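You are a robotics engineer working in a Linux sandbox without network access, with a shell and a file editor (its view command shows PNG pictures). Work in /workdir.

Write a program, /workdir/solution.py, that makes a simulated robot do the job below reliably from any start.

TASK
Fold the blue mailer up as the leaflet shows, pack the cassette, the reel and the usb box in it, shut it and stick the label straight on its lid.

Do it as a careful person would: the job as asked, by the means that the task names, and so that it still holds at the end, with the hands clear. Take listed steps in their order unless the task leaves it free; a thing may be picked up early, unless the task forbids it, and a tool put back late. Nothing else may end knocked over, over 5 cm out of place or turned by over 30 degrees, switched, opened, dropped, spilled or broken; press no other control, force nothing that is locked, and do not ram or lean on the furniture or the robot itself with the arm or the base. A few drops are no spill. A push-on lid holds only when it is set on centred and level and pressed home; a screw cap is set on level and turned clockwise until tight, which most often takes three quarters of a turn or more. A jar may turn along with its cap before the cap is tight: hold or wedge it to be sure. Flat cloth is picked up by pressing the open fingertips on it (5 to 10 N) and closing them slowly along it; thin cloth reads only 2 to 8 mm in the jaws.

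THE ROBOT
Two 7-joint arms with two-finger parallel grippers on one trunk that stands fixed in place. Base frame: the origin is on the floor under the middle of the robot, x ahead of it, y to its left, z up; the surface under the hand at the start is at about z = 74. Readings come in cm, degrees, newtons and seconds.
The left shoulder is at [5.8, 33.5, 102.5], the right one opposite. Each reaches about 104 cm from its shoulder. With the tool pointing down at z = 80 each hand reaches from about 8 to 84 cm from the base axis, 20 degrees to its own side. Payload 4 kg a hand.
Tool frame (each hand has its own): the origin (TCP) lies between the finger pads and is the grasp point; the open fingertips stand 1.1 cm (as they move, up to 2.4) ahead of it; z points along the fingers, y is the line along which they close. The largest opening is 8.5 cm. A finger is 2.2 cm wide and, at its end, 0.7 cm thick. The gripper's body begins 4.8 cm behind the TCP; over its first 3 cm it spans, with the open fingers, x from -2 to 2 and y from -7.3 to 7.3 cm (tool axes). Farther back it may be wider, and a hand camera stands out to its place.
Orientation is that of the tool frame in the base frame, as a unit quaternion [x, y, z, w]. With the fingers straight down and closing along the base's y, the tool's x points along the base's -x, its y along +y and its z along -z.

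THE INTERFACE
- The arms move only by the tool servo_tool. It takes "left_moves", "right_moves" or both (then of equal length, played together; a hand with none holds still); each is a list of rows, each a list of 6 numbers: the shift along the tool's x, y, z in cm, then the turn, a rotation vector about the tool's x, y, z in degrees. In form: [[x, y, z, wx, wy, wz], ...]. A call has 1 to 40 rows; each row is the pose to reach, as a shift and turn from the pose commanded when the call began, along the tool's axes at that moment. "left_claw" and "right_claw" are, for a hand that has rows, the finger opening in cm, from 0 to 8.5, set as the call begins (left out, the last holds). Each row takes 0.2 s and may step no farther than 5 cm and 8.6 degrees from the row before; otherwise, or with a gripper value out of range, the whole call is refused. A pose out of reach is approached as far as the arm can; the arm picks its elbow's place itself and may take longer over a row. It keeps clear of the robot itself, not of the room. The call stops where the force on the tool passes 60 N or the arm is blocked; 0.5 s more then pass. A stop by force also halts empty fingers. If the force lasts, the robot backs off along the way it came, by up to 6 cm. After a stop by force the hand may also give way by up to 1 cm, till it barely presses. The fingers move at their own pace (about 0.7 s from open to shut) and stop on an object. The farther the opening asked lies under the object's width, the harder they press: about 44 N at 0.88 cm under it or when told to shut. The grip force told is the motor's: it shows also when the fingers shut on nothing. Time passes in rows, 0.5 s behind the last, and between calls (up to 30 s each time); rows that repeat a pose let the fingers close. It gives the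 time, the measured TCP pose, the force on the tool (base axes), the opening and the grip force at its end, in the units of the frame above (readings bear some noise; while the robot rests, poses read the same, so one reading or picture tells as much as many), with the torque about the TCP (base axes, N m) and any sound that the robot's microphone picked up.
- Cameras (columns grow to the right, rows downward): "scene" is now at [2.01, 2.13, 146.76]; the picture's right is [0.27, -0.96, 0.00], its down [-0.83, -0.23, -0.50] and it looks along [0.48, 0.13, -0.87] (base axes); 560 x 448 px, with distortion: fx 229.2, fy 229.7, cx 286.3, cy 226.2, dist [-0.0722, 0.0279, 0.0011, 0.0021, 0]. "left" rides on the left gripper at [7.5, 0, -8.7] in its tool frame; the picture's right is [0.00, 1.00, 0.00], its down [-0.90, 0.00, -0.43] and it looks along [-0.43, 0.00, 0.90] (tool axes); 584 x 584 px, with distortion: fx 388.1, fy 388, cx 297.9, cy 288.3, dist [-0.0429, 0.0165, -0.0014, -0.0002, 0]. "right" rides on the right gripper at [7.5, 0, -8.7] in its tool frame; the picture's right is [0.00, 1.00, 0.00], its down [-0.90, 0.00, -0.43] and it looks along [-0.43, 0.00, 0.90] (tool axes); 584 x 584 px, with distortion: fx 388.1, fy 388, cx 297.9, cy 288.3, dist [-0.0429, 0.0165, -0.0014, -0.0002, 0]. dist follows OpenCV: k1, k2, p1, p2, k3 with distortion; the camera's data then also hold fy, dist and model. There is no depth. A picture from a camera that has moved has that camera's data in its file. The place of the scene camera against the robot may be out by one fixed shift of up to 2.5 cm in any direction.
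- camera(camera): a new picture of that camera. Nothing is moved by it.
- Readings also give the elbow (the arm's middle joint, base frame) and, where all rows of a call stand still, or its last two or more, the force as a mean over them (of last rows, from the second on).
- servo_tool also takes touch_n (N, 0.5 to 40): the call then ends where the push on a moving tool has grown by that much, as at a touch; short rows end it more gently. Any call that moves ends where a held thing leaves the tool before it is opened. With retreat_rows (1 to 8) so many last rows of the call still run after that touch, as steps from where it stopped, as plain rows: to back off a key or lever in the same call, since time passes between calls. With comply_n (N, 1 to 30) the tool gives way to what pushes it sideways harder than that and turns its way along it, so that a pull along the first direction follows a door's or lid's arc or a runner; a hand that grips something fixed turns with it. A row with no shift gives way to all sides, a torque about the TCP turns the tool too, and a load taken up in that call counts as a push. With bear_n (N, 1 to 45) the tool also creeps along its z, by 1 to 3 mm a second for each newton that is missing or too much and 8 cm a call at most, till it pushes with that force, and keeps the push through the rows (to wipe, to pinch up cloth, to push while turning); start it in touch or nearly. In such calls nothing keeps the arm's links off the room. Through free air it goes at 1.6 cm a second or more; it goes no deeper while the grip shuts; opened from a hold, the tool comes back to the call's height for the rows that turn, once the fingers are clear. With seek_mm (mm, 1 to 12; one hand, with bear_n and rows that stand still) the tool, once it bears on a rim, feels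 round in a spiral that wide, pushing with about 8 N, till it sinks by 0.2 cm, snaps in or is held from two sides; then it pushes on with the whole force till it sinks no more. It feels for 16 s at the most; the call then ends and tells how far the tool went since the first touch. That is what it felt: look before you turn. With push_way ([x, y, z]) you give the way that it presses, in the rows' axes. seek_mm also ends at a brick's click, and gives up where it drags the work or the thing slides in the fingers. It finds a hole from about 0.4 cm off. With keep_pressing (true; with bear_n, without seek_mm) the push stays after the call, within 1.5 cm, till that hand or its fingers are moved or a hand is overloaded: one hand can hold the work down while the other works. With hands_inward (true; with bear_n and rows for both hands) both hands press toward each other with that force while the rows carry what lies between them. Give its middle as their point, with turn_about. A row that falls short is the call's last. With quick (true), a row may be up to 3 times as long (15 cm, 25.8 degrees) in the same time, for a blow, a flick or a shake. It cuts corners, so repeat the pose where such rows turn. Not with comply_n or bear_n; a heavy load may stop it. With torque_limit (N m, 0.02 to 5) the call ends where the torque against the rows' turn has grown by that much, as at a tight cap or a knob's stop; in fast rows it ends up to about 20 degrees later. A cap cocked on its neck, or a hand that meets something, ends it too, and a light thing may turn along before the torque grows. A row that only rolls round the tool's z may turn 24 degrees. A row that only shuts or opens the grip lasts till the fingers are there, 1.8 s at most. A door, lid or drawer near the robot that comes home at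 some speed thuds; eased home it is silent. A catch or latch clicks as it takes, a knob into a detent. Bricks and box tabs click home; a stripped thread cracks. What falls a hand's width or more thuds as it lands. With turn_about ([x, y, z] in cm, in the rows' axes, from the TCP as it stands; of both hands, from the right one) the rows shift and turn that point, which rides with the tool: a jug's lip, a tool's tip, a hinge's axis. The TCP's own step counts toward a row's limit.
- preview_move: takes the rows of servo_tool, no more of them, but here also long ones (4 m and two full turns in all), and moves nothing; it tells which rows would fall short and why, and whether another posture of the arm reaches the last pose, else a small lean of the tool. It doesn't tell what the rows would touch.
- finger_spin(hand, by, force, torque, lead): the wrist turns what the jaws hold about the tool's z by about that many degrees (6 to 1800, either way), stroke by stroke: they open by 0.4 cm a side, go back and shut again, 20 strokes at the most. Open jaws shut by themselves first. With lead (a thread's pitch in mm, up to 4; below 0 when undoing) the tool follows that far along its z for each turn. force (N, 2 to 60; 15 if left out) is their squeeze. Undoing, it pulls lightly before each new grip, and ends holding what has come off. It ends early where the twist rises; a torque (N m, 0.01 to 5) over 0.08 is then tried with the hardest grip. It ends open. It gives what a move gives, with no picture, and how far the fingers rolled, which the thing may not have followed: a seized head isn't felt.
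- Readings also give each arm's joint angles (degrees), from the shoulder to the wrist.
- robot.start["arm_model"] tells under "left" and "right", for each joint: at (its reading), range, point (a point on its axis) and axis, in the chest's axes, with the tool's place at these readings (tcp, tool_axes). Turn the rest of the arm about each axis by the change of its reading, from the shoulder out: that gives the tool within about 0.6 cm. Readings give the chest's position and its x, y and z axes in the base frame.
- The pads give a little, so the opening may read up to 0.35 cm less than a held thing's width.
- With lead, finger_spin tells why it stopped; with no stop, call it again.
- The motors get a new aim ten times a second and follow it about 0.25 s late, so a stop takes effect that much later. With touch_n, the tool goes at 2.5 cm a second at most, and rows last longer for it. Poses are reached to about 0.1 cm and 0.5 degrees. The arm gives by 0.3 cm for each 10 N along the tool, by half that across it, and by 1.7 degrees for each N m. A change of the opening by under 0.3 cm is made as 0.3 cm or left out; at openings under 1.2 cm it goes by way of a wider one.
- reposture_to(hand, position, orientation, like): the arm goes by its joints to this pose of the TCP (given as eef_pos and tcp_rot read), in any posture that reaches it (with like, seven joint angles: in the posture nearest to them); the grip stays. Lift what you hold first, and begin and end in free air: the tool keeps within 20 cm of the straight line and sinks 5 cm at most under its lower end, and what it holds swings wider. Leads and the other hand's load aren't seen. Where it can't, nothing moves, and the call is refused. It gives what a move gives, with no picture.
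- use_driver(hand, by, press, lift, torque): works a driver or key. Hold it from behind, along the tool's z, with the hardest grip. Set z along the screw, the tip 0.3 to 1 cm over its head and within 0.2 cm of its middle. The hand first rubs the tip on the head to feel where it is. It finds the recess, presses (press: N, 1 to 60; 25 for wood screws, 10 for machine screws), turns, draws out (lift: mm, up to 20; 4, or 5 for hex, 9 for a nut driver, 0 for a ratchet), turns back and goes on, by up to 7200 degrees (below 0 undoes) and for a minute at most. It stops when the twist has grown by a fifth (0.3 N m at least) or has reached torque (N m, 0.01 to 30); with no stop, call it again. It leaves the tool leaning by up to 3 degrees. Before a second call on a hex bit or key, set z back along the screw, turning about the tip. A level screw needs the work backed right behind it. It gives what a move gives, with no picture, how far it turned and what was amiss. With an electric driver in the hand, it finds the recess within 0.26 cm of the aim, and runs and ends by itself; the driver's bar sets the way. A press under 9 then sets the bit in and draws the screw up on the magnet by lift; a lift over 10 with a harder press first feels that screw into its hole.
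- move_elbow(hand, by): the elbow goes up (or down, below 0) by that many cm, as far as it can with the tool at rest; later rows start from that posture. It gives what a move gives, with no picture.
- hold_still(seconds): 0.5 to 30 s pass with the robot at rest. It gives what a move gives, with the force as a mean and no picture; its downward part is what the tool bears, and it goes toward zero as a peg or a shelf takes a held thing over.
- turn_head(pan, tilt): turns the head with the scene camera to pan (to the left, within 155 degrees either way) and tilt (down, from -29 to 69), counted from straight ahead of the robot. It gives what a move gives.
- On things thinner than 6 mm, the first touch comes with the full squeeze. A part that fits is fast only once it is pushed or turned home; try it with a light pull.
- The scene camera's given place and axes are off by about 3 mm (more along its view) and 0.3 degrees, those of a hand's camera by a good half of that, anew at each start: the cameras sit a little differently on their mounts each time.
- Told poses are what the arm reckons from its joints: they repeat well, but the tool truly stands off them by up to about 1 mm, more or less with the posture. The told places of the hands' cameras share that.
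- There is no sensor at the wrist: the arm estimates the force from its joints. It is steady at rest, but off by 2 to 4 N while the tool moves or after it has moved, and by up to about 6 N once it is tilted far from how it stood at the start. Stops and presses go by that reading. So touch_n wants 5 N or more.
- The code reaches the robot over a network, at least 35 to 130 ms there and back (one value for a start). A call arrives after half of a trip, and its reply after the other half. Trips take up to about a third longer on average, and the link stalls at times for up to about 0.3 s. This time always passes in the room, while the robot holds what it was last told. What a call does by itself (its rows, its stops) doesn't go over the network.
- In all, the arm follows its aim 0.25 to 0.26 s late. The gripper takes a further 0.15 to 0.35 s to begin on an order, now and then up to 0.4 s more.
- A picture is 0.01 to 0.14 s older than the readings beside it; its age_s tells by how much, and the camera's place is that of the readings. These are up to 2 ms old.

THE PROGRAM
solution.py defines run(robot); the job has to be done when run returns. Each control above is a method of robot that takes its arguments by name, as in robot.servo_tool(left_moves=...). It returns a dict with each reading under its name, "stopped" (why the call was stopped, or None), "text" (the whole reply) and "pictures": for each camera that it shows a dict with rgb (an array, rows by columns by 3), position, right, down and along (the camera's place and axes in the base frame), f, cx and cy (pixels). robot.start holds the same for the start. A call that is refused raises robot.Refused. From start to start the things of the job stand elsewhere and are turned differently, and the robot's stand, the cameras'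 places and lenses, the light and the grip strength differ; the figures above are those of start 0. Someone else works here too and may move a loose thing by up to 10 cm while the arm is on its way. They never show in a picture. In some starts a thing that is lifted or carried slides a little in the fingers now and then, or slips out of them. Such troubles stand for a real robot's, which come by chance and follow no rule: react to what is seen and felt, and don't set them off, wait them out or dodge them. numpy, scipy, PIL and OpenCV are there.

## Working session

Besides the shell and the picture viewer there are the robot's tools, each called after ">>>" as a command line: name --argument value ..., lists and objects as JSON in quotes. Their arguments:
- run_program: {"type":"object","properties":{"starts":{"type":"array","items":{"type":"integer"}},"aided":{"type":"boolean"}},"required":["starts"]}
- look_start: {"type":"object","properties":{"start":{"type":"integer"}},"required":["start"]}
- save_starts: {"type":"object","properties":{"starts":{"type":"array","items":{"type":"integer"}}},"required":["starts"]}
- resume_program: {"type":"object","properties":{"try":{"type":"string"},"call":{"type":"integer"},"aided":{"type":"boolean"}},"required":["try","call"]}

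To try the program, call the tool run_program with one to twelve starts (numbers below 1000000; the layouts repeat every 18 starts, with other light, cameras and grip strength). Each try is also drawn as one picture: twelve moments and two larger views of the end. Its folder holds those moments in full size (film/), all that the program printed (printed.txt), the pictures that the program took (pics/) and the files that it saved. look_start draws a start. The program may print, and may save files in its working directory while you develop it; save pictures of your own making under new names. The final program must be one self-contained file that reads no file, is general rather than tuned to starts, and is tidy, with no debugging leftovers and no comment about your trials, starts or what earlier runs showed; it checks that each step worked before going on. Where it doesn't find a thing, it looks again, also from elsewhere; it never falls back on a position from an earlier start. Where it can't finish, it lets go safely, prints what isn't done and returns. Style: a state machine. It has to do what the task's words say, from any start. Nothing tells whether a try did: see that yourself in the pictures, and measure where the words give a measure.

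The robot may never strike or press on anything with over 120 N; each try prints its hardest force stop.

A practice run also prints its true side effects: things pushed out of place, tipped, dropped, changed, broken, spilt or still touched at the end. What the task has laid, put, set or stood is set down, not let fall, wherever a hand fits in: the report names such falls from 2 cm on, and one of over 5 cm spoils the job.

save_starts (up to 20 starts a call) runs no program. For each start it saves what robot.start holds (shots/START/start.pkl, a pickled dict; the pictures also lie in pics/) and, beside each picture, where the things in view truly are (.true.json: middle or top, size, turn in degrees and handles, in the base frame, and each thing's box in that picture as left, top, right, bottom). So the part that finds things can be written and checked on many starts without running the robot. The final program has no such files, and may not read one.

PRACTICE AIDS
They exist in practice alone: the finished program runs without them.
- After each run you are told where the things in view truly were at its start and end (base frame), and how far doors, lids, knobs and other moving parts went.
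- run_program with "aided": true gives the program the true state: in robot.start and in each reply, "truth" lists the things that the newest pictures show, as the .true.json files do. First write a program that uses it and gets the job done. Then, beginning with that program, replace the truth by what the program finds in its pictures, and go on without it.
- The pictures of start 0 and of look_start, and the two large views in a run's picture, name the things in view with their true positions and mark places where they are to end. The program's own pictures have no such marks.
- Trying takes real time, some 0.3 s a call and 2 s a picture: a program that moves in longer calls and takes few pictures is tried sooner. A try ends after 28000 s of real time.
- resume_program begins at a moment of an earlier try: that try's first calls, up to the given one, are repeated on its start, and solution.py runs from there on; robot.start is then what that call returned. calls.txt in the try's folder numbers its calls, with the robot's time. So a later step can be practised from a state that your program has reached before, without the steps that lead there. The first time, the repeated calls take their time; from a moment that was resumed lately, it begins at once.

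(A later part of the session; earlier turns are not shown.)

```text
truly, at the start (base frame, cm): blue mailer middle [48.9, -8.1, 74.2], turned 163.0 degrees; cassette middle [38.9, -42.5, 74.8], turned 170.0 degrees; blue mailer inside top [48.8, -8.4, 74.3], turned 163.0 degrees; reel middle [71.0, -36.7, 74.8], turned -152.0 degrees; usb box middle [59.0, -37.0, 74.8], turned -112.0 degrees; label middle [37.2, 26.6, 81.5], turned -89.0 degrees; blue mailer front wall middle [51.5, 0.4, 74.2], turned to -0.0 degrees (shut 90.0, open 0.0); blue mailer right front ear middle [40.5, 3.7, 74.2], turned to -0.0 degrees (shut 90.0, open 0.0); blue mailer left front ear middle [62.5, -3.1, 74.2], turned to -0.0 degrees (shut 90.0, open 0.0); label feeder middle [40.9, 26.7, 77.7], turned -89.0 degrees; blue mailer right outer wall middle [36.9, -4.3, 74.2], turned to 0.0 degrees (shut 90.0, open 0.0); blue mailer left outer wall middle [60.9, -11.8, 74.2], turned to 0.0 degrees (shut 90.0, open 0.0); leaflet middle [63.1, 36.7, 87.3], turned -92.0 degrees; blue mailer tuck flap middle [41.2, -32.9, 74.1], turned to 0.0 degrees (shut 90.0, open 0.0); blue mailer right wall top middle [33.4, -3.2, 74.2], turned to -0.0 degrees (shut 90.0, open 0.0); blue mailer left wall top middle [64.3, -12.9, 74.2], turned to -0.0 degrees (shut 90.0, open 0.0)
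truly, at the end (base frame, cm): blue mailer middle [45.1, -19.9, 74.1], turned -90.0 degrees; label middle [45.0, -22.1, 80.6], turned -90.0 degrees; blue mailer right wall top middle [45.2, -28.9, 80.6], turned to 92.3 degrees (shut 90.0, open 0.0); blue mailer right lid wing middle [45.3, -27.6, 78.1], turned to 102.0 degrees (shut 90.0, open 0.0); blue mailer right outer wall middle [45.2, -29.3, 77.4], turned to 89.6 degrees (shut 90.0, open 0.0); leaflet middle [63.1, 36.7, 87.3], turned -92.0 degrees; blue mailer right inner wall middle [45.2, -28.6, 77.4], turned to 87.1 degrees (shut 90.0, open 0.0); blue mailer right front ear middle [42.0, -29.0, 77.3], turned to 89.5 degrees (shut 90.0, open 0.0); label feeder middle [40.9, 26.7, 77.7], turned -89.0 degrees; blue mailer lid middle [45.1, -19.9, 80.4], turned to 91.5 degrees (shut 90.0, open 0.0); blue mailer back wall middle [50.7, -19.9, 77.4], turned to 90.9 degrees (shut 90.0, open 0.0); blue mailer front wall middle [39.4, -20.0, 77.4], turned to 89.4 degrees (shut 90.0, open 0.0); blue mailer tuck flap middle [39.7, -20.0, 77.3], turned to 88.1 degrees (shut 90.0, open 0.0); blue mailer left wall top middle [45.0, -10.9, 80.6], turned to 91.5 degrees (shut 90.0, open 0.0); blue mailer left lid wing middle [45.2, -12.2, 78.1], turned to 101.8 degrees (shut 90.0, open 0.0); blue mailer left inner wall middle [45.0, -11.3, 77.4], turned to 87.9 degrees (shut 90.0, open 0.0)
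truly, parts that move: blue mailer front wall turns from 90 (shut) to 0 (open) degrees: -0 at the start, -0 to 160.7 on the way, 89.4 at the end; blue mailer right front ear turns from 90 (shut) to 0 (open) degrees: -0 at the start, -77 to 150.3 on the way, 89.5 at the end; blue mailer left front ear turns from 90 (shut) to 0 (open) degrees: -0 at the start, -77 to 155 on the way, 89.5 at the end; blue mailer right outer wall turns from 90 (shut) to 0 (open) degrees: 0 at the start, 0 to 90.4 on the way, 89.6 at the end; blue mailer left outer wall turns from 90 (shut) to 0 (open) degrees: 0 at the start, 0 to 90.4 on the way, 89.6 at the end; blue mailer tuck flap turns from 90 (shut) to 0 (open) degrees: 0 at the start, -0.3 to 115 on the way, 88.1 at the end; blue mailer right wall top turns from 90 (shut) to 0 (open) degrees: -0 at the start, -0 to 97.9 on the way, 92.3 at the end; blue mailer left wall top turns from 90 (shut) to 0 (open) degrees: -0 at the start, -0 to 98.4 on the way, 91.5 at the end

start 218: the program ran to its end; ended at 952 s after 440 calls; force stops 0; side effects: none; picture: runs/073_start218/film.png
truly, at the start (base frame, cm): blue mailer middle [49.4, -2.5, 74.2], turned 10.0 degrees; cassette middle [34.5, -24.1, 74.8], turned -128.0 degrees; blue mailer inside top [49.3, -2.1, 74.3], turned 10.0 degrees; reel middle [50.5, -21.8, 74.8], turned -19.0 degrees; usb box middle [64.8, -27.2, 74.8], turned 18.0 degrees; label middle [34.9, 37.6, 81.5], turned -86.0 degrees; blue mailer right lid wing middle [56.9, 16.7, 74.2], turned to -0.0 degrees (shut 90.0, open 0.0); blue mailer right back ear middle [59.3, 8.0, 74.2], turned to -0.0 degrees (shut 90.0, open 0.0); blue mailer lid middle [46.4, 14.9, 74.2], turned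 to -0.0 degrees (shut 90.0, open 0.0); blue mailer back wall middle [47.9, 6.3, 74.2], turned to -0.0 degrees (shut 90.0, open 0.0); blue mailer tuck flap middle [45.0, 23.1, 74.1], turned to 0.0 degrees (shut 90.0, open 0.0); blue mailer right outer wall middle [61.8, -0.4, 74.2], turned to 0.0 degrees (shut 90.0, open 0.0); blue mailer right wall top middle [65.3, 0.2, 74.2], turned to -0.0 degrees (shut 90.0, open 0.0); blue mailer left lid wing middle [36.0, 13.1, 74.2], turned to -0.0 degrees (shut 90.0, open 0.0); blue mailer left back ear middle [36.6, 4.2, 74.2], turned to -0.0 degrees (shut 90.0, open 0.0); blue mailer right inner wall middle [68.8, 0.8, 74.2], turned to -0.0 degrees (shut 90.0, open 0.0)
truly, at the end (base frame, cm): label middle [43.6, -12.8, 80.6], turned -90.0 degrees; label feeder middle [38.7, 37.9, 77.7], turned -86.0 degrees; leaflet middle [59.5, 46.1, 87.3], turned -80.0 degrees; blue mailer right wall top middle [43.6, -19.8, 80.6], turned to 91.5 degrees (shut 90.0, open 0.0); blue mailer right outer wall middle [43.6, -20.2, 77.4], turned to 89.6 degrees (shut 90.0, open 0.0); blue mailer right lid wing middle [43.8, -18.5, 78.1], turned to 101.8 degrees (shut 90.0, open 0.0); blue mailer right inner wall middle [43.6, -19.5, 77.4], turned to 87.9 degrees (shut 90.0, open 0.0); blue mailer right front ear middle [40.5, -19.8, 77.3], turned to 89.5 degrees (shut 90.0, open 0.0); blue mailer lid middle [43.7, -10.8, 80.4], turned to 91.5 degrees (shut 90.0, open 0.0); blue mailer back wall middle [49.2, -10.8, 77.4], turned to 90.9 degrees (shut 90.0, open 0.0); blue mailer front wall middle [37.9, -10.8, 77.4], turned to 89.4 degrees (shut 90.0, open 0.0); blue mailer tuck flap middle [38.2, -10.8, 77.3], turned to 88.1 degrees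 (shut 90.0, open 0.0); blue mailer left wall top middle [43.6, -1.8, 80.6], turned to 92.0 degrees (shut 90.0, open 0.0); blue mailer left lid wing middle [43.7, -3.1, 78.1], turned to 101.9 degrees (shut 90.0, open 0.0); blue mailer left inner wall middle [43.6, -2.2, 77.4], turned to 87.4 degrees (shut 90.0, open 0.0); blue mailer left outer wall middle [43.6, -1.5, 77.4], turned to 89.6 degrees (shut 90.0, open 0.0)
truly, parts that move: blue mailer right lid wing turns from 90 (shut) to 0 (open) degrees: -0 at the start, -0 to 172 on the way, 101.8 at the end; blue mailer right back ear turns from 90 (shut) to 0 (open) degrees: -0 at the start, -76.3 to 150.9 on the way, 89.5 at the end; blue mailer lid turns from 90 (shut) to 0 (open) degrees: -0 at the start, -45.1 to 91.5 on the way, 91.5 at the end; blue mailer back wall turns from 90 (shut) to 0 (open) degrees: -0 at the start, -0 to 160.5 on the way, 90.9 at the end; blue mailer tuck flap turns from 90 (shut) to 0 (open) degrees: 0 at the start, 0 to 115 on the way, 88.1 at the end; blue mailer right outer wall turns from 90 (shut) to 0 (open) degrees: 0 at the start, 0 to 90.4 on the way, 89.6 at the end; blue mailer right wall top turns from 90 (shut) to 0 (open) degrees: -0 at the start, -0 to 98.1 on the way, 91.5 at the end; blue mailer left lid wing turns from 90 (shut) to 0 (open) degrees: -0 at the start, -0 to 172 on the way, 101.9 at the end

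start 219: the program ran to its end; ended at 951 s after 444 calls; force stops 0; side effects: none; picture: runs/073_start219/film.png
truly, at the start (base frame, cm): blue mailer middle [53.5, -6.8, 74.1], turned -53.0 degrees; cassette middle [76.1, -18.6, 74.8], turned 150.0 degrees; blue mailer inside top [53.8, -6.6, 74.3], turned -53.0 degrees; reel middle [47.6, -31.1, 74.8], turned -171.0 degrees; usb box middle [57.2, -29.8, 74.8], turned -128.0 degrees; label middle [41.1, 36.1, 81.5], turned -69.0 degrees; blue mailer left back ear middle [53.6, 7.6, 74.1], turned to 0.0 degrees (shut 90.0, open 0.0); blue mailer left lid wing middle [61.2, 12.3, 74.1], turned to 0.0 degrees (shut 90.0, open 0.0); blue mailer left wall top middle [43.8, 6.1, 74.1], turned to 0.0 degrees (shut 90.0, open 0.0); blue mailer left inner wall middle [41.6, 8.9, 74.1], turned to 0.0 degrees (shut 90.0, open 0.0); blue mailer left outer wall middle [45.9, 3.3, 74.1], turned to -0.0 degrees (shut 90.0, open 0.0); blue mailer back wall middle [60.6, -1.5, 74.1], turned to -0.0 degrees (shut 90.0, open 0.0); blue mailer right front ear middle [53.4, -21.3, 74.1], turned to -0.0 degrees (shut 90.0, open 0.0); blue mailer lid middle [67.6, 3.8, 74.1], turned to -0.0 degrees (shut 90.0, open 0.0); blue mailer left front ear middle [39.6, -2.9, 74.1], turned to -0.0 degrees (shut 90.0, open 0.0); blue mailer front wall middle [46.4, -12.1, 74.1], turned to 0.0 degrees (shut 90.0, open 0.0)
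truly, at the end (base frame, cm): blue mailer middle [45.5, -8.1, 74.1], turned -89.0 degrees; label middle [45.6, -10.3, 80.6], turned -89.0 degrees; label feeder middle [44.6, 37.4, 77.7], turned -69.0 degrees; blue mailer right wall top middle [45.6, -17.1, 80.6], turned to 91.4 degrees (shut 90.0, open 0.0); blue mailer right outer wall middle [45.6, -17.5, 77.4], turned to 89.6 degrees (shut 90.0, open 0.0); blue mailer right inner wall middle [45.6, -16.8, 77.4], turned to 88.0 degrees (shut 90.0, open 0.0); blue mailer right lid wing middle [45.7, -15.8, 78.1], turned to 101.7 degrees (shut 90.0, open 0.0); blue mailer right front ear middle [42.4, -17.2, 77.3], turned to 89.5 degrees (shut 90.0, open 0.0); leaflet middle [67.4, 48.4, 87.3], turned -86.0 degrees; blue mailer lid middle [45.5, -8.1, 80.4], turned to 91.5 degrees (shut 90.0, open 0.0); blue mailer back wall middle [51.1, -8.0, 77.4], turned to 90.9 degrees (shut 90.0, open 0.0); blue mailer front wall middle [39.8, -8.2, 77.4], turned to 89.4 degrees (shut 90.0, open 0.0); blue mailer tuck flap middle [40.1, -8.2, 77.3], turned to 88.1 degrees (shut 90.0, open 0.0); blue mailer left wall top middle [45.3, 0.9, 80.6], turned to 92.0 degrees (shut 90.0, open 0.0); blue mailer left outer wall middle [45.3, 1.2, 77.4], turned to 89.6 degrees (shut 90.0, open 0.0); blue mailer left lid wing middle [45.5, -0.4, 78.1], turned to 101.7 degrees (shut 90.0, open 0.0)
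truly, parts that move: blue mailer left back ear turns from 90 (shut) to 0 (open) degrees: 0 at the start, -74.5 to 151.3 on the way, 89.5 at the end; blue mailer left lid wing turns from 90 (shut) to 0 (open) degrees: 0 at the start, 0 to 172 on the way, 101.7 at the end; blue mailer left wall top turns from 90 (shut) to 0 (open) degrees: 0 at the start, 0 to 98.2 on the way, 92 at the end; blue mailer left inner wall turns from 90 (shut) to 0 (open) degrees: 0 at the start, 0 to 97.4 on the way, 87.4 at the end; blue mailer left outer wall turns from 90 (shut) to 0 (open) degrees: -0 at the start, -0 to 90.4 on the way, 89.6 at the end; blue mailer back wall turns from 90 (shut) to 0 (open) degrees: -0 at the start, -0 to 159.9 on the way, 90.9 at the end; blue mailer right front ear turns from 90 (shut) to 0 (open) degrees: -0 at the start, -76.6 to 151.3 on the way, 89.5 at the end; blue mailer lid turns from 90 (shut) to 0 (open) degrees: -0 at the start, -44.4 to 91.5 on the way, 91.5 at the end

start 220: the program ran to its end; ended at 983 s after 458 calls; force stops 0; side effects: none; picture: runs/073_start220/film.png
truly, at the start (base frame, cm): blue mailer middle [47.2, 1.5, 74.2], turned 148.0 degrees; cassette middle [32.6, -36.0, 74.8], turned 127.0 degrees; blue mailer inside top [47.0, 1.1, 74.3], turned 148.0 degrees; reel middle [57.0, -28.1, 74.8], turned -131.0 degrees; usb box middle [68.3, -29.3, 74.8], turned 171.0 degrees; label middle [39.4, 27.6, 81.5], turned -85.0 degrees; blue mailer front wall middle [51.9, 9.0, 74.2], turned to -0.0 degrees (shut 90.0, open 0.0); blue mailer right front ear middle [42.0, 15.0, 74.2], turned to -0.0 degrees (shut 90.0, open 0.0); label feeder middle [43.1, 28.0, 77.7], turned -85.0 degrees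; blue mailer left front ear middle [61.6, 2.9, 74.2], turned to -0.0 degrees (shut 90.0, open 0.0); blue mailer right outer wall middle [36.5, 8.1, 74.2], turned to 0.0 degrees (shut 90.0, open 0.0); leaflet middle [61.4, 37.8, 87.3], turned -92.0 degrees; blue mailer left outer wall middle [57.9, -5.2, 74.2], turned to 0.0 degrees (shut 90.0, open 0.0); blue mailer right wall top middle [33.4, 10.0, 74.2], turned to -0.0 degrees (shut 90.0, open 0.0); blue mailer back wall middle [42.5, -6.1, 74.2], turned to -0.0 degrees (shut 90.0, open 0.0); blue mailer left wall top middle [61.0, -7.1, 74.2], turned to -0.0 degrees (shut 90.0, open 0.0)
truly, at the end (base frame, cm): blue mailer middle [43.5, -18.2, 74.1], turned -90.0 degrees; label middle [43.7, -20.3, 80.6], turned -89.0 degrees; blue mailer right wall top middle [43.6, -27.2, 80.6], turned to 91.5 degrees (shut 90.0, open 0.0); leaflet middle [61.4, 37.8, 87.3], turned -92.0 degrees; label feeder middle [43.1, 28.0, 77.7], turned -85.0 degrees; blue mailer right lid wing middle [43.7, -25.9, 78.1], turned to 101.8 degrees (shut 90.0, open 0.0); blue mailer right outer wall middle [43.6, -27.5, 77.4], turned to 89.6 degrees (shut 90.0, open 0.0); blue mailer right inner wall middle [43.6, -26.8, 77.4], turned to 87.8 degrees (shut 90.0, open 0.0); blue mailer right front ear middle [40.4, -27.2, 77.3], turned to 89.5 degrees (shut 90.0, open 0.0); blue mailer lid middle [43.6, -18.2, 80.4], turned to 91.5 degrees (shut 90.0, open 0.0); blue mailer back wall middle [49.1, -18.1, 77.4], turned to 90.9 degrees (shut 90.0, open 0.0); blue mailer tuck flap middle [38.1, -18.2, 77.3], turned to 88.1 degrees (shut 90.0, open 0.0); blue mailer front wall middle [37.8, -18.2, 77.4], turned to 89.4 degrees (shut 90.0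, open 0.0); blue mailer left wall top middle [43.5, -9.2, 80.6], turned to 91.6 degrees (shut 90.0, open 0.0); blue mailer left lid wing middle [43.6, -10.5, 78.1], turned to 101.9 degrees (shut 90.0, open 0.0); blue mailer left inner wall middle [43.5, -9.5, 77.4], turned to 87.7 degrees (shut 90.0, open 0.0)
truly, parts that move: blue mailer front wall turns from 90 (shut) to 0 (open) degrees: -0 at the start, -0 to 160.9 on the way, 89.4 at the end; blue mailer right front ear turns from 90 (shut) to 0 (open) degrees: -0 at the start, -77.5 to 150.3 on the way, 89.5 at the end; blue mailer left front ear turns from 90 (shut) to 0 (open) degrees: -0 at the start, -77.5 to 152.6 on the way, 89.5 at the end; blue mailer right outer wall turns from 90 (shut) to 0 (open) degrees: 0 at the start, 0 to 90.4 on the way, 89.6 at the end; blue mailer left outer wall turns from 90 (shut) to 0 (open) degrees: 0 at the start, 0 to 90.4 on the way, 89.6 at the end; blue mailer right wall top turns from 90 (shut) to 0 (open) degrees: -0 at the start, -0 to 94.8 on the way, 91.5 at the end; blue mailer back wall turns from 90 (shut) to 0 (open) degrees: -0 at the start, -0 to 160.9 on the way, 90.9 at the end; blue mailer left wall top turns from 90 (shut) to 0 (open) degrees: -0 at the start, -0 to 98.3 on the way, 91.6 at the end
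Trying to clear the items away and turn the blank square to the robot: the right hand was stopped: stopped in row 13 (right hand): the held thing left the tool; the commanded pose is now the measured one

start 221: the program ran to its end; ended at 942 s after 430 calls; force stops 0; side effects: none; picture: runs/073_start221/film.png
truly, at the start (base frame, cm): blue mailer middle [54.8, -6.3, 74.2], turned -65.0 degrees; cassette middle [42.6, -36.1, 74.8], turned 32.0 degrees; blue mailer inside top [55.1, -6.1, 74.3], turned -65.0 degrees; reel middle [75.8, -31.2, 74.8], turned 153.0 degrees; usb box middle [67.6, -42.3, 74.8], turned 164.0 degrees; label middle [44.6, 27.4, 81.5], turned -71.0 degrees; blue mailer left inner wall middle [46.4, 11.6, 74.2], turned to 0.0 degrees (shut 90.0, open 0.0); blue mailer left wall top middle [47.9, 8.4, 74.2], turned to 0.0 degrees (shut 90.0, open 0.0); blue mailer left outer wall middle [49.4, 5.1, 74.2], turned to -0.0 degrees (shut 90.0, open 0.0); blue mailer left front ear middle [42.0, 0.4, 74.2], turned to -0.0 degrees (shut 90.0, open 0.0); blue mailer left back ear middle [57.8, 7.9, 74.2], turned to -0.0 degrees (shut 90.0, open 0.0); label feeder middle [48.2, 28.6, 77.7], turned -71.0 degrees; blue mailer front wall middle [46.8, -10.0, 74.2], turned to -0.0 degrees (shut 90.0, open 0.0); blue mailer left lid wing middle [66.3, 10.8, 74.2], turned to -0.0 degrees (shut 90.0, open 0.0); blue mailer back wall middle [62.9, -2.5, 74.2], turned to -0.1 degrees (shut 90.0, open 0.0); blue mailer right front ear middle [51.7, -20.4, 74.2], turned to -0.0 degrees (shut 90.0, open 0.0)
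truly, at the end (base frame, cm): blue mailer middle [45.4, -18.6, 74.1], turned -90.0 degrees; label middle [45.7, -20.8, 80.6], turned -90.0 degrees; blue mailer right wall top middle [45.4, -27.7, 80.6], turned to 91.7 degrees (shut 90.0, open 0.0); label feeder middle [48.2, 28.6, 77.7], turned -71.0 degrees; blue mailer right lid wing middle [45.6, -26.4, 78.1], turned to 101.6 degrees (shut 90.0, open 0.0); blue mailer right outer wall middle [45.5, -28.0, 77.4], turned to 89.6 degrees (shut 90.0, open 0.0); blue mailer right inner wall middle [45.4, -27.3, 77.4], turned to 87.7 degrees (shut 90.0, open 0.0); blue mailer right front ear middle [42.3, -27.7, 77.3], turned to 89.5 degrees (shut 90.0, open 0.0); blue mailer lid middle [45.5, -18.6, 80.4], turned to 91.5 degrees (shut 90.0, open 0.0); blue mailer back wall middle [51.0, -18.6, 77.4], turned to 90.9 degrees (shut 90.0, open 0.0); blue mailer front wall middle [39.7, -18.7, 77.4], turned to 89.4 degrees (shut 90.0, open 0.0); blue mailer tuck flap middle [40.0, -18.7, 77.3], turned to 88.1 degrees (shut 90.0, open 0.0); leaflet middle [70.0, 37.6, 87.3], turned -82.0 degrees; blue mailer left wall top middle [45.4, -9.6, 80.6], turned to 91.7 degrees (shut 90.0, open 0.0); blue mailer left lid wing middle [45.5, -10.9, 78.1], turned to 99.8 degrees (shut 90.0, open 0.0); blue mailer left inner wall middle [45.4, -10.0, 77.4], turned to 87.7 degrees (shut 90.0, open 0.0)
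truly, parts that move: blue mailer left inner wall turns from 90 (shut) to 0 (open) degrees: 0 at the start, 0 to 101.3 on the way, 87.7 at the end; blue mailer left wall top turns from 90 (shut) to 0 (open) degrees: 0 at the start, 0 to 98.2 on the way, 91.7 at the end; blue mailer left outer wall turns from 90 (shut) to 0 (open) degrees: -0 at the start, -0 to 90.4 on the way, 89.6 at the end; blue mailer left front ear turns from 90 (shut) to 0 (open) degrees: -0 at the start, -77 to 154.5 on the way, 89.5 at the end; blue mailer left back ear turns from 90 (shut) to 0 (open) degrees: -0 at the start, -77 to 152 on the way, 89.5 at the end; blue mailer front wall turns from 90 (shut) to 0 (open) degrees: -0 at the start, -0 to 160.7 on the way, 89.4 at the end; blue mailer left lid wing turns from 90 (shut) to 0 (open) degrees: -0 at the start, -0 to 172 on the way, 99.8 at the end; blue mailer back wall turns from 90 (shut) to 0 (open) degrees: -0.1 at the start, -0.1 to 160.7 on the way, 90.9 at the end

start 222: the program ran to its end; ended at 1202 s after 612 calls; force stops 0; side effects: none; picture: runs/073_start222/film.png
truly, at the start (base frame, cm): blue mailer middle [45.4, 0.3, 74.1], turned -85.0 degrees; cassette middle [76.5, -14.8, 74.8], turned -70.0 degrees; blue mailer inside top [45.8, 0.3, 74.3], turned -85.0 degrees; reel middle [45.3, -29.3, 74.8], turned -78.0 degrees; usb box middle [64.8, -19.9, 74.8], turned 152.0 degrees; label middle [50.0, 43.0, 81.5], turned -73.0 degrees; blue mailer left inner wall middle [43.5, 19.9, 74.1], turned to 0.0 degrees (shut 90.0, open 0.0); blue mailer left wall top middle [43.8, 16.4, 74.1], turned to 0.0 degrees (shut 90.0, open 0.0); blue mailer left back ear middle [53.0, 12.6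, 74.1], turned to 0.0 degrees (shut 90.0, open 0.0); blue mailer left outer wall middle [44.2, 12.8, 74.1], turned to -0.0 degrees (shut 90.0, open 0.0); blue mailer left lid wing middle [61.9, 12.5, 74.1], turned to 0.0 degrees (shut 90.0, open 0.0); blue mailer left front ear middle [35.5, 10.9, 74.1], turned to -0.0 degrees (shut 90.0, open 0.0); label feeder middle [53.6, 44.1, 77.7], turned -73.0 degrees; blue mailer right inner wall middle [47.2, -19.3, 74.1], turned to 0.0 degrees (shut 90.0, open 0.0); blue mailer right wall top middle [46.9, -15.8, 74.1], turned to 0.0 degrees (shut 90.0, open 0.0); blue mailer right outer wall middle [46.6, -12.3, 74.1], turned to -0.0 degrees (shut 90.0, open 0.0)
truly, at the end (base frame, cm): label middle [45.1, -5.1, 80.6], turned -92.0 degrees; label feeder middle [53.6, 44.1, 77.7], turned -73.0 degrees; blue mailer right wall top middle [44.6, -11.9, 80.6], turned to 92.7 degrees (shut 90.0, open 0.0); blue mailer right outer wall middle [44.6, -12.2, 77.4], turned to 89.6 degrees (shut 90.0, open 0.0); blue mailer right inner wall middle [44.7, -11.5, 77.4], turned to 86.7 degrees (shut 90.0, open 0.0); blue mailer right lid wing middle [44.8, -10.6, 78.1], turned to 101.8 degrees (shut 90.0, open 0.0); blue mailer right front ear middle [41.5, -11.8, 77.3], turned to 89.5 degrees (shut 90.0, open 0.0); blue mailer left wall top middle [45.2, 6.2, 80.6], turned to 91.0 degrees (shut 90.0, open 0.0); blue mailer left outer wall middle [45.2, 6.5, 77.4], turned to 89.6 degrees (shut 90.0, open 0.0); blue mailer left front ear middle [42.0, 6.3, 77.3], turned to 89.5 degrees (shut 90.0, open 0.0); blue mailer left inner wall middle [45.2, 5.8, 77.4], turned to 88.3 degrees (shut 90.0, open 0.0); leaflet middle [73.1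, 55.0, 87.3], turned -90.0 degrees; blue mailer left lid wing middle [45.3, 4.9, 78.1], turned to 101.7 degrees (shut 90.0, open 0.0); blue mailer lid middle [45.0, -2.8, 80.4], turned to 91.4 degrees (shut 90.0, open 0.0); blue mailer back wall middle [50.5, -3.0, 77.4], turned to 91.0 degrees (shut 90.0, open 0.0); blue mailer front wall middle [39.2, -2.7, 77.4], turned to 89.4 degrees (shut 90.0, open 0.0)
truly, parts that move: blue mailer left inner wall turns from 90 (shut) to 0 (open) degrees: 0 at the start, 0 to 109.3 on the way, 88.3 at the end; blue mailer left wall top turns from 90 (shut) to 0 (open) degrees: 0 at the start, -0.1 to 98.2 on the way, 91 at the end; blue mailer left back ear turns from 90 (shut) to 0 (open) degrees: 0 at the start, -75 to 150.1 on the way, 89.5 at the end; blue mailer left outer wall turns from 90 (shut) to 0 (open) degrees: -0 at the start, -0 to 90.4 on the way, 89.6 at the end; blue mailer left lid wing turns from 90 (shut) to 0 (open) degrees: 0 at the start, 0 to 172 on the way, 101.7 at the end; blue mailer left front ear turns from 90 (shut) to 0 (open) degrees: -0 at the start, -77.1 to 151.7 on the way, 89.5 at the end; blue mailer right inner wall turns from 90 (shut) to 0 (open) degrees: 0 at the start, 0 to 109.1 on the way, 86.7 at the end; blue mailer right wall top turns from 90 (shut) to 0 (open) degrees: 0 at the start, -0.1 to 98.9 on the way, 92.7 at the end
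Trying to get a side wall off the table: the right hand was stopped: stopped in row 2 (right hand): the force on the tool changed by as much as was asked; the commanded pose now lies on the row's line, as far along as the tool got
Trying to pack the cassette, the reel and the usb box: the right hand was stopped: stopped in row 23 (right hand): the held thing left the tool; the commanded pose is now the measured one
Trying to pack the cassette, the reel and the usb box: the right hand was stopped: stopped in row 13 (right hand): the held thing left the tool; the commanded pose is now the measured one
Trying to pack the cassette, the reel and the usb box: the right hand was stopped: stopped in row 13 (right hand): the held thing left the tool; the commanded pose is now the measured one

start 223: the program ran to its end; ended at 1445 s after 785 calls; force stops 0; side effects: none; picture: runs/073_start223/film.png
truly, at the start (base frame, cm): blue mailer middle [61.6, -4.5, 74.2], turned 36.0 degrees; cassette middle [49.4, -28.2, 74.8], turned 18.0 degrees; blue mailer inside top [61.4, -4.2, 74.3], turned 36.0 degrees; reel middle [69.2, -34.5, 74.8], turned -132.0 degrees; usb box middle [80.3, -18.3, 74.8], turned -13.0 degrees; label middle [53.3, 37.5, 81.5], turned -90.0 degrees; blue mailer left front ear middle [57.3, -18.3, 74.2], turned to -0.0 degrees (shut 90.0, open 0.0); blue mailer left inner wall middle [45.6, -15.9, 74.2], turned to -0.0 degrees (shut 90.0, open 0.0); blue mailer left wall top middle [48.4, -13.9, 74.2], turned to -0.0 degrees (shut 90.0, open 0.0); blue mailer left outer wall middle [51.3, -11.8, 74.2], turned to 0.0 degrees (shut 90.0, open 0.0); blue mailer tuck flap middle [46.5, 16.7, 74.1], turned to 0.0 degrees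 (shut 90.0, open 0.0); blue mailer lid middle [51.3, 9.9, 74.2], turned to -0.0 degrees (shut 90.0, open 0.0); blue mailer front wall middle [66.8, -11.7, 74.2], turned to -0.0 degrees (shut 90.0, open 0.0); blue mailer left lid wing middle [42.7, 3.7, 74.2], turned to -0.0 degrees (shut 90.0, open 0.0); blue mailer right lid wing middle [60.0, 16.1, 74.2], turned to -0.0 degrees (shut 90.0, open 0.0); blue mailer back wall middle [56.4, 2.8, 74.2], turned to -0.0 degrees (shut 90.0, open 0.0)
truly, at the end (base frame, cm): blue mailer middle [47.0, -5.9, 74.1], turned -90.0 degrees; cassette middle [47.6, -7.7, 75.1], turned 180.0 degrees; blue mailer inside top [47.4, -5.9, 74.3], turned -90.0 degrees; reel middle [69.2, -34.5, 74.8], turned -132.0 degrees; usb box middle [47.5, -1.2, 75.1], turned -1.0 degrees; label middle [53.3, 37.5, 81.5], turned -90.0 degrees; blue mailer right lid wing middle [53.5, -16.5, 86.1], turned to 0.9 degrees (shut 90.0, open 0.0); blue mailer left lid wing middle [53.5, 4.7, 86.1], turned to 0.1 degrees (shut 90.0, open 0.0); blue mailer tuck flap middle [54.9, -5.9, 94.3], turned to 0.8 degrees (shut 90.0, open 0.0); blue mailer right wall top middle [47.0, -14.9, 80.6], turned to 93.4 degrees (shut 90.0, open 0.0); blue mailer left wall top middle [47.0, 3.1, 80.6], turned to 94.1 degrees (shut 90.0, open 0.0); blue mailer lid middle [53.5, -5.9, 86.1], turned to -10.3 degrees (shut 90.0, open 0.0); blue mailer right outer wall middle [47.0, -15.3, 77.4], turned to 89.6 degrees (shut 90.0, open 0.0); blue mailer left outer wall middle [47.0, 3.4, 77.4], turned to 89.6 degrees (shut 90.0, open 0.0); blue mailer right inner wall middle [47.0, -14.6, 77.4], turned to 86.0 degrees (shut 90.0, open 0.0); blue mailer left inner wall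 middle [47.0, 2.7, 77.4], turned to 85.3 degrees (shut 90.0, open 0.0)
truly, parts that move: blue mailer left front ear turns from 90 (shut) to 0 (open) degrees: -0 at the start, -76.6 to 151.2 on the way, 89.5 at the end; blue mailer left inner wall turns from 90 (shut) to 0 (open) degrees: -0 at the start, -0 to 99.5 on the way, 85.3 at the end; blue mailer left wall top turns from 90 (shut) to 0 (open) degrees: -0 at the start, -0 to 98.9 on the way, 94.1 at the end; blue mailer left outer wall turns from 90 (shut) to 0 (open) degrees: 0 at the start, 0 to 90.4 on the way, 89.6 at the end; blue mailer tuck flap turns from 90 (shut) to 0 (open) degrees: 0 at the start, 0 to 0.9 on the way, 0.8 at the end; blue mailer lid turns from 90 (shut) to 0 (open) degrees: -0 at the start, -45.3 to 10 on the way, -10.3 at the end; blue mailer front wall turns from 90 (shut) to 0 (open) degrees: -0 at the start, -0 to 160.6 on the way, 90.7 at the end; blue mailer left lid wing turns from 90 (shut) to 0 (open) degrees: -0 at the start, -0 to 0.1 on the way, 0.1 at the end
Trying to get a side wall off the table: the right hand was stopped: stopped in row 5 (right hand): the force on the tool changed by as much as was asked; the commanded pose now lies on the row's line, as far along as the tool got
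Trying to pack the cassette, the reel and the usb box: the cassette lies out of the fingers' reach
Trying to pack the cassette, the reel and the usb box: the cassette had to be drawn clear first
Not done: could not pack the cassette, the reel and the usb box; the steps after it were left out.
```

View /workdir/runs/073_start212/film.png

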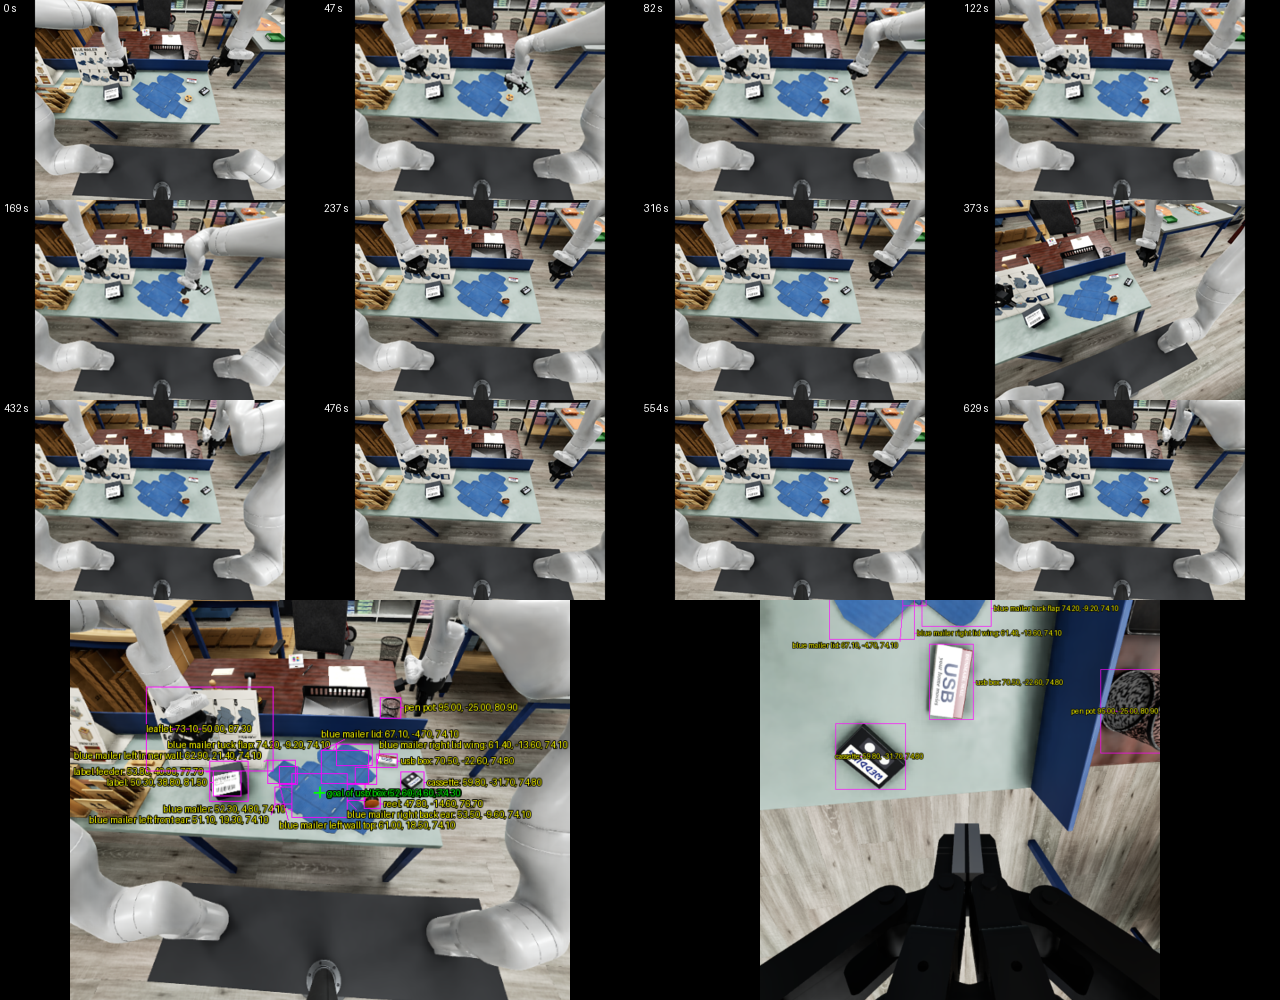

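```bash
cd /workdir; ls runs/073_start212 runs/073_start212/pics | head -60; sed -n 1,60p runs/073_start212/calls.txt | cut -c1-220; cat dev/pk1.py
```

```text
runs/073_start212:
calls.txt
film
film.png
pics
printed.txt
solution.py

runs/073_start212/pics:
000_left.json
000_left.png
000_right.json
000_right.png
000_scene.json
000_scene.png
007_scene.json
007_scene.png
009_left.json
009_left.png
012_left.json
012_left.png
016_right.json
016_right.png
018_right.json
018_right.png
024_scene.json
024_scene.png
026_right.json
026_right.png
029_right.json
029_right.png
031_right.json
031_right.png
035_right.json
035_right.png
056_scene.json
056_scene.png
057_left.json
057_left.png
058_right.json
058_right.png
063_scene.json
063_scene.png
065_right.json
065_right.png
068_right.json
068_right.png
070_right.json
070_right.png
073_right.json
073_right.png
080_scene.json
080_scene.png
083_right.json
083_right.png
086_right.json
086_right.png
088_right.json
088_right.png
091_right.json
1 1.1 s turn_head
2 3.0 s servo_tool
3 5.0 s servo_tool
4 8.8 s reposture_to
5 9.7 s servo_tool
6 9.8 s camera
7 13.3 s servo_tool
8 13.5 s camera
9 16.8 s servo_tool
10 16.9 s camera
11 19.9 s servo_tool
12 22.6 s servo_tool
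13 22.7 s camera
14 26.0 s servo_tool
15 26.1 s camera
16 29.4 s servo_tool
17 31.5 s servo_tool
18 32.4 s servo_tool
19 33.2 s servo_tool
20 33.3 s camera
21 36.2 s servo_tool
22 36.4 s camera
23 39.5 s servo_tool
24 39.7 s camera
25 42.5 s servo_tool
26 42.7 s camera
27 44.2 s servo_tool
28 47.0 s servo_tool
29 47.1 s camera
30 48.5 s servo_tool
31 50.5 s servo_tool
32 53.0 s servo_tool
33 54.5 s servo_tool
34 55.3 s servo_tool
35 56.2 s servo_tool
36 58.6 s servo_tool
37 60.2 s servo_tool
38 61.1 s servo_tool
39 62.0 s servo_tool
40 62.8 s servo_tool
41 63.7 s servo_tool
42 65.3 s servo_tool
43 66.4 s servo_tool
44 68.2 s servo_tool
45 70.4 s servo_tool
46 70.5 s camera
47 70.7 s camera
48 70.8 s camera
49 72.1 s servo_tool
50 73.8 s servo_tool
51 75.8 s servo_tool
52 76.0 s camera
53 78.9 s servo_tool
54 79.0 s camera
55 82.0 s servo_tool
56 82.2 s camera
57 85.2 s servo_tool
58 85.4 s camera
59 87.9 s servo_tool
60 88.1 s camera
exec(open('/workdir/dev/llib.py').read())
r=Run(sys.argv[1]); lo,hi=int(sys.argv[2]),int(sys.argv[3]); ims=[]
for c in sorted(r.v):
    if lo<=c<=hi:
        v=r.view(c); im=v.rgb[...,::-1].astype(np.uint8).copy()
        for n in ITEMS:
            t=r.v[c]['T'].get(n)
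            if t:
                P=np.c_[ITEMS[n],np.zeros(len(ITEMS[n]))]@turn(UP,t['yaw']).T+vec(*t['centre'])+0.8*UP
                cv2.polylines(im,[np.round(v.pixels(P)).astype(np.int32)],True,(0,255,0),1)
        im=cv2.resize(im,(480,420)); cv2.putText(im,f"{c} {r.v[c]['by']}",(5,20),0,0.6,(0,0,255),2); ims.append(im)
while len(ims)%4: ims.append(ims[0]*0)
sheet([ims[i:i+4] for i in range(0,len(ims),4)][:3])
```

```bash
cd /workdir; cat > dev/pics.py <<'E'
import sys,cv2,glob,numpy as np
run=glob.glob(f'/workdir/runs/{sys.argv[1]}*')[0]; ims=[]
W=int(sys.argv[2])
for a in sys.argv[3:]:
    fs=sorted(glob.glob(f'{run}/pics/{int(a):03d}_*.png')) if a.isdigit() else sorted(glob.glob(f'{run}/{a}'))
    for f in fs:
        im=cv2.imread(f); im=cv2.resize(im,(W,W*7//8)); cv2.putText(im,f.split('/')[-1][:-4],(5,20),0,0.6,(0,0,255),2); ims.append(im)
n=max(1,1500//W)
while len(ims)%n: ims.append(ims[0]*0)
cv2.imwrite('/workdir/pics/s.png',np.vstack([np.hstack(ims[i:i+n]) for i in range(0,len(ims),n)]))
E
python3 dev/pics.py 073_start212 480 26 35 56 58 65 68; ls runs/073_start212/film; cat runs/073_start212/pics/035_right.json
```

```text
00_0s.png
01_47s.png
02_82s.png
03_122s.png
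04_169s.png
05_237s.png
06_316s.png
07_373s.png
08_432s.png
09_476s.png
10_554s.png
11_629s.png
{"position": [44.2, -13.82, 96.45], "right": [0.5046, 0.8633, 0.0029], "down": [0.7506, -0.4404, 0.4926], "along": [0.4265, -0.2464, -0.8702], "f": 388.1, "cx": 297.9, "cy": 288.3, "fy": 388.0, "dist": [-0.0429, 0.0165, -0.0014, -0.0002, 0], "model": "radial", "age_s": 0.036}
```

View /workdir/pics/s.png

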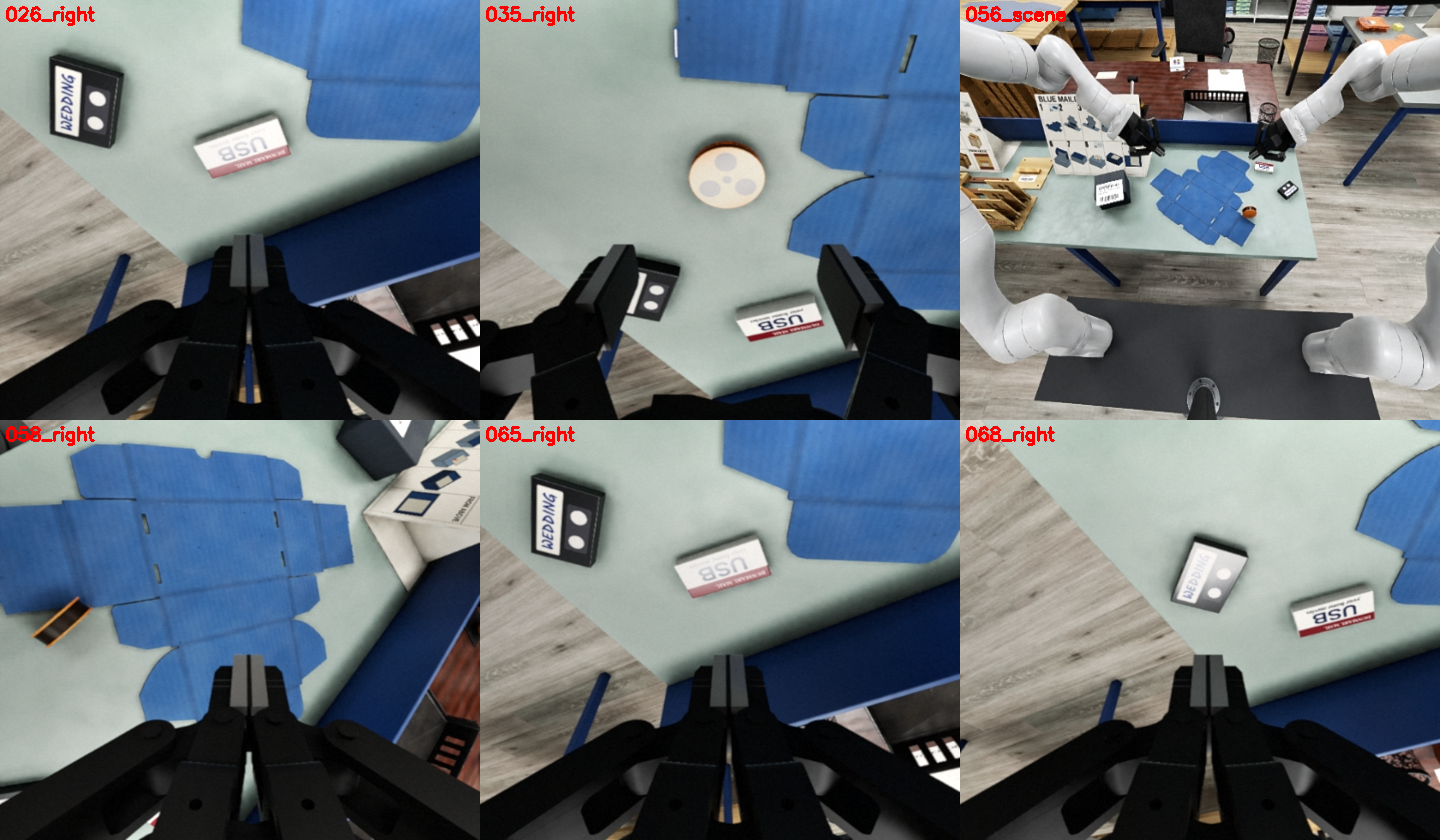

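View /workdir/runs/073_start213/film.png

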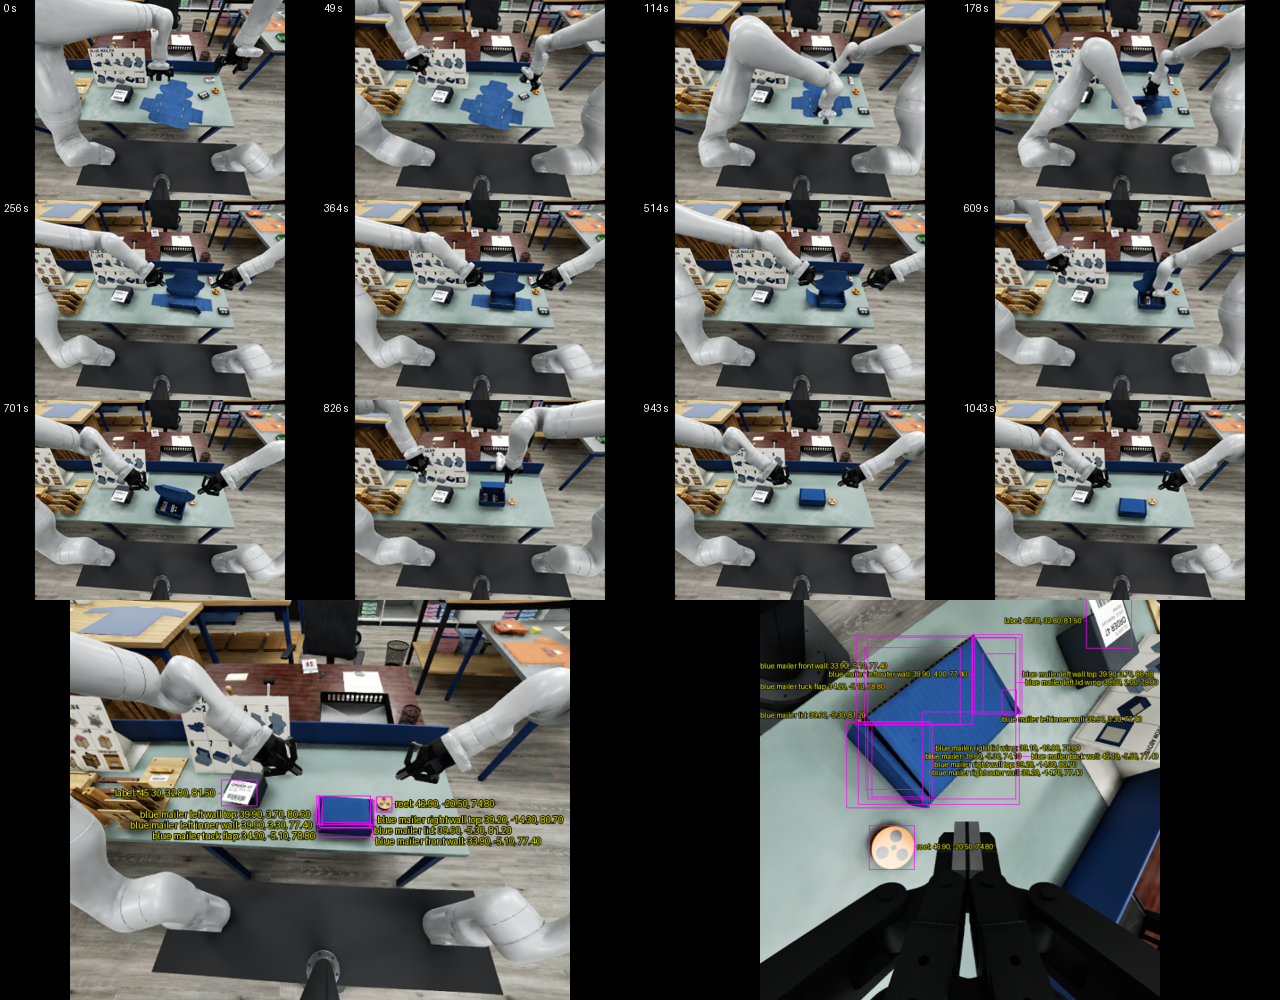

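```bash
cd /workdir; ls runs/073_start213/pics | grep png | tr '\n' ' ' | sed 's/.png//g' | cut -c1-3000
```

```text
000_left 000_right 000_scene 007_scene 009_left 012_left 016_right 018_right 024_scene 026_right 028_right 031_right 035_right 049_scene 056_scene 057_left 058_right 060_right 074_scene 092_scene 093_left 094_right 115_scene 116_left 117_right 128_scene 129_left 130_right 138_scene 139_left 140_right 148_scene 149_left 150_right 158_scene 159_left 160_right 168_scene 169_left 170_right 179_scene 180_left 181_right 191_scene 192_left 193_right 201_scene 202_left 203_right 222_scene 223_left 224_right 231_scene 232_left 233_right 242_scene 243_left 244_right 252_scene 253_left 254_right 278_scene 279_left 280_right 285_scene 287_right 289_right 291_right 294_right 307_scene 308_left 309_right 311_right 320_scene 321_left 322_right 324_right 333_scene 334_left 335_right 348_scene 349_left 350_right 365_scene 366_left 367_right 382_scene 383_left 384_right 388_scene 389_left 390_right 412_scene 413_left 414_right 431_scene 432_left 433_right 452_scene 453_left 454_right 458_scene 459_left 460_right 478_scene 479_left 480_right 498_scene 499_left 500_right 
```

```bash
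cd /workdir; python3 dev/pics.py 073_start213 370 322 324 333 335 348 350 365 367 382 384 388 390 412 414 431 433; grep -n "" runs/073_start213/calls.txt | sed -n '285,345p' | tr '\n' ';' | cut -c1-2500
```

```text
285:285 640.7 s camera;286:286 640.8 s camera;287:287 640.9 s camera;288:288 645.6 s servo_tool;289:289 645.7 s camera;290:290 646.9 s servo_tool;291:291 648.9 s servo_tool;292:292 651.5 s servo_tool;293:293 656.9 s servo_tool;294:294 660.2 s servo_tool;295:295 662.2 s servo_tool;296:296 663.3 s servo_tool;297:297 665.7 s servo_tool;298:298 665.8 s camera;299:299 665.9 s camera;300:300 666.0 s camera;301:301 670.3 s servo_tool;302:302 672.5 s servo_tool;303:303 676.0 s servo_tool;304:304 678.0 s servo_tool;305:305 682.4 s servo_tool;306:306 688.0 s hold_still;307:307 691.4 s servo_tool;308:308 693.0 s servo_tool;309:309 694.5 s servo_tool;310:310 696.3 s servo_tool;311:311 697.9 s servo_tool;312:312 700.5 s servo_tool;313:313 700.5 s camera;314:314 700.6 s camera;315:315 700.7 s camera;316:316 706.0 s servo_tool;317:317 708.3 s servo_tool;318:318 711.7 s servo_tool;319:319 714.1 s servo_tool;320:320 715.6 s servo_tool;321:321 717.0 s servo_tool;322:322 718.5 s servo_tool;323:323 725.1 s hold_still;324:324 726.4 s servo_tool;325:325 727.6 s servo_tool;326:326 730.6 s servo_tool;327:327 732.1 s servo_tool;328:328 733.7 s servo_tool;329:329 736.4 s servo_tool;330:330 736.7 s camera;331:331 736.8 s camera;332:332 736.9 s camera;333:333 742.2 s servo_tool;334:334 744.6 s servo_tool;335:335 747.3 s servo_tool;336:336 749.7 s servo_tool;337:337 751.1 s servo_tool;338:338 752.6 s servo_tool;339:339 754.1 s servo_tool;340:340 760.7 s hold_still;341:341 762.0 s servo_tool;342:342 763.2 s servo_tool;343:343 765.6 s servo_tool;344:344 767.4 s servo_tool;345:345 769.1 s servo_tool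;
```

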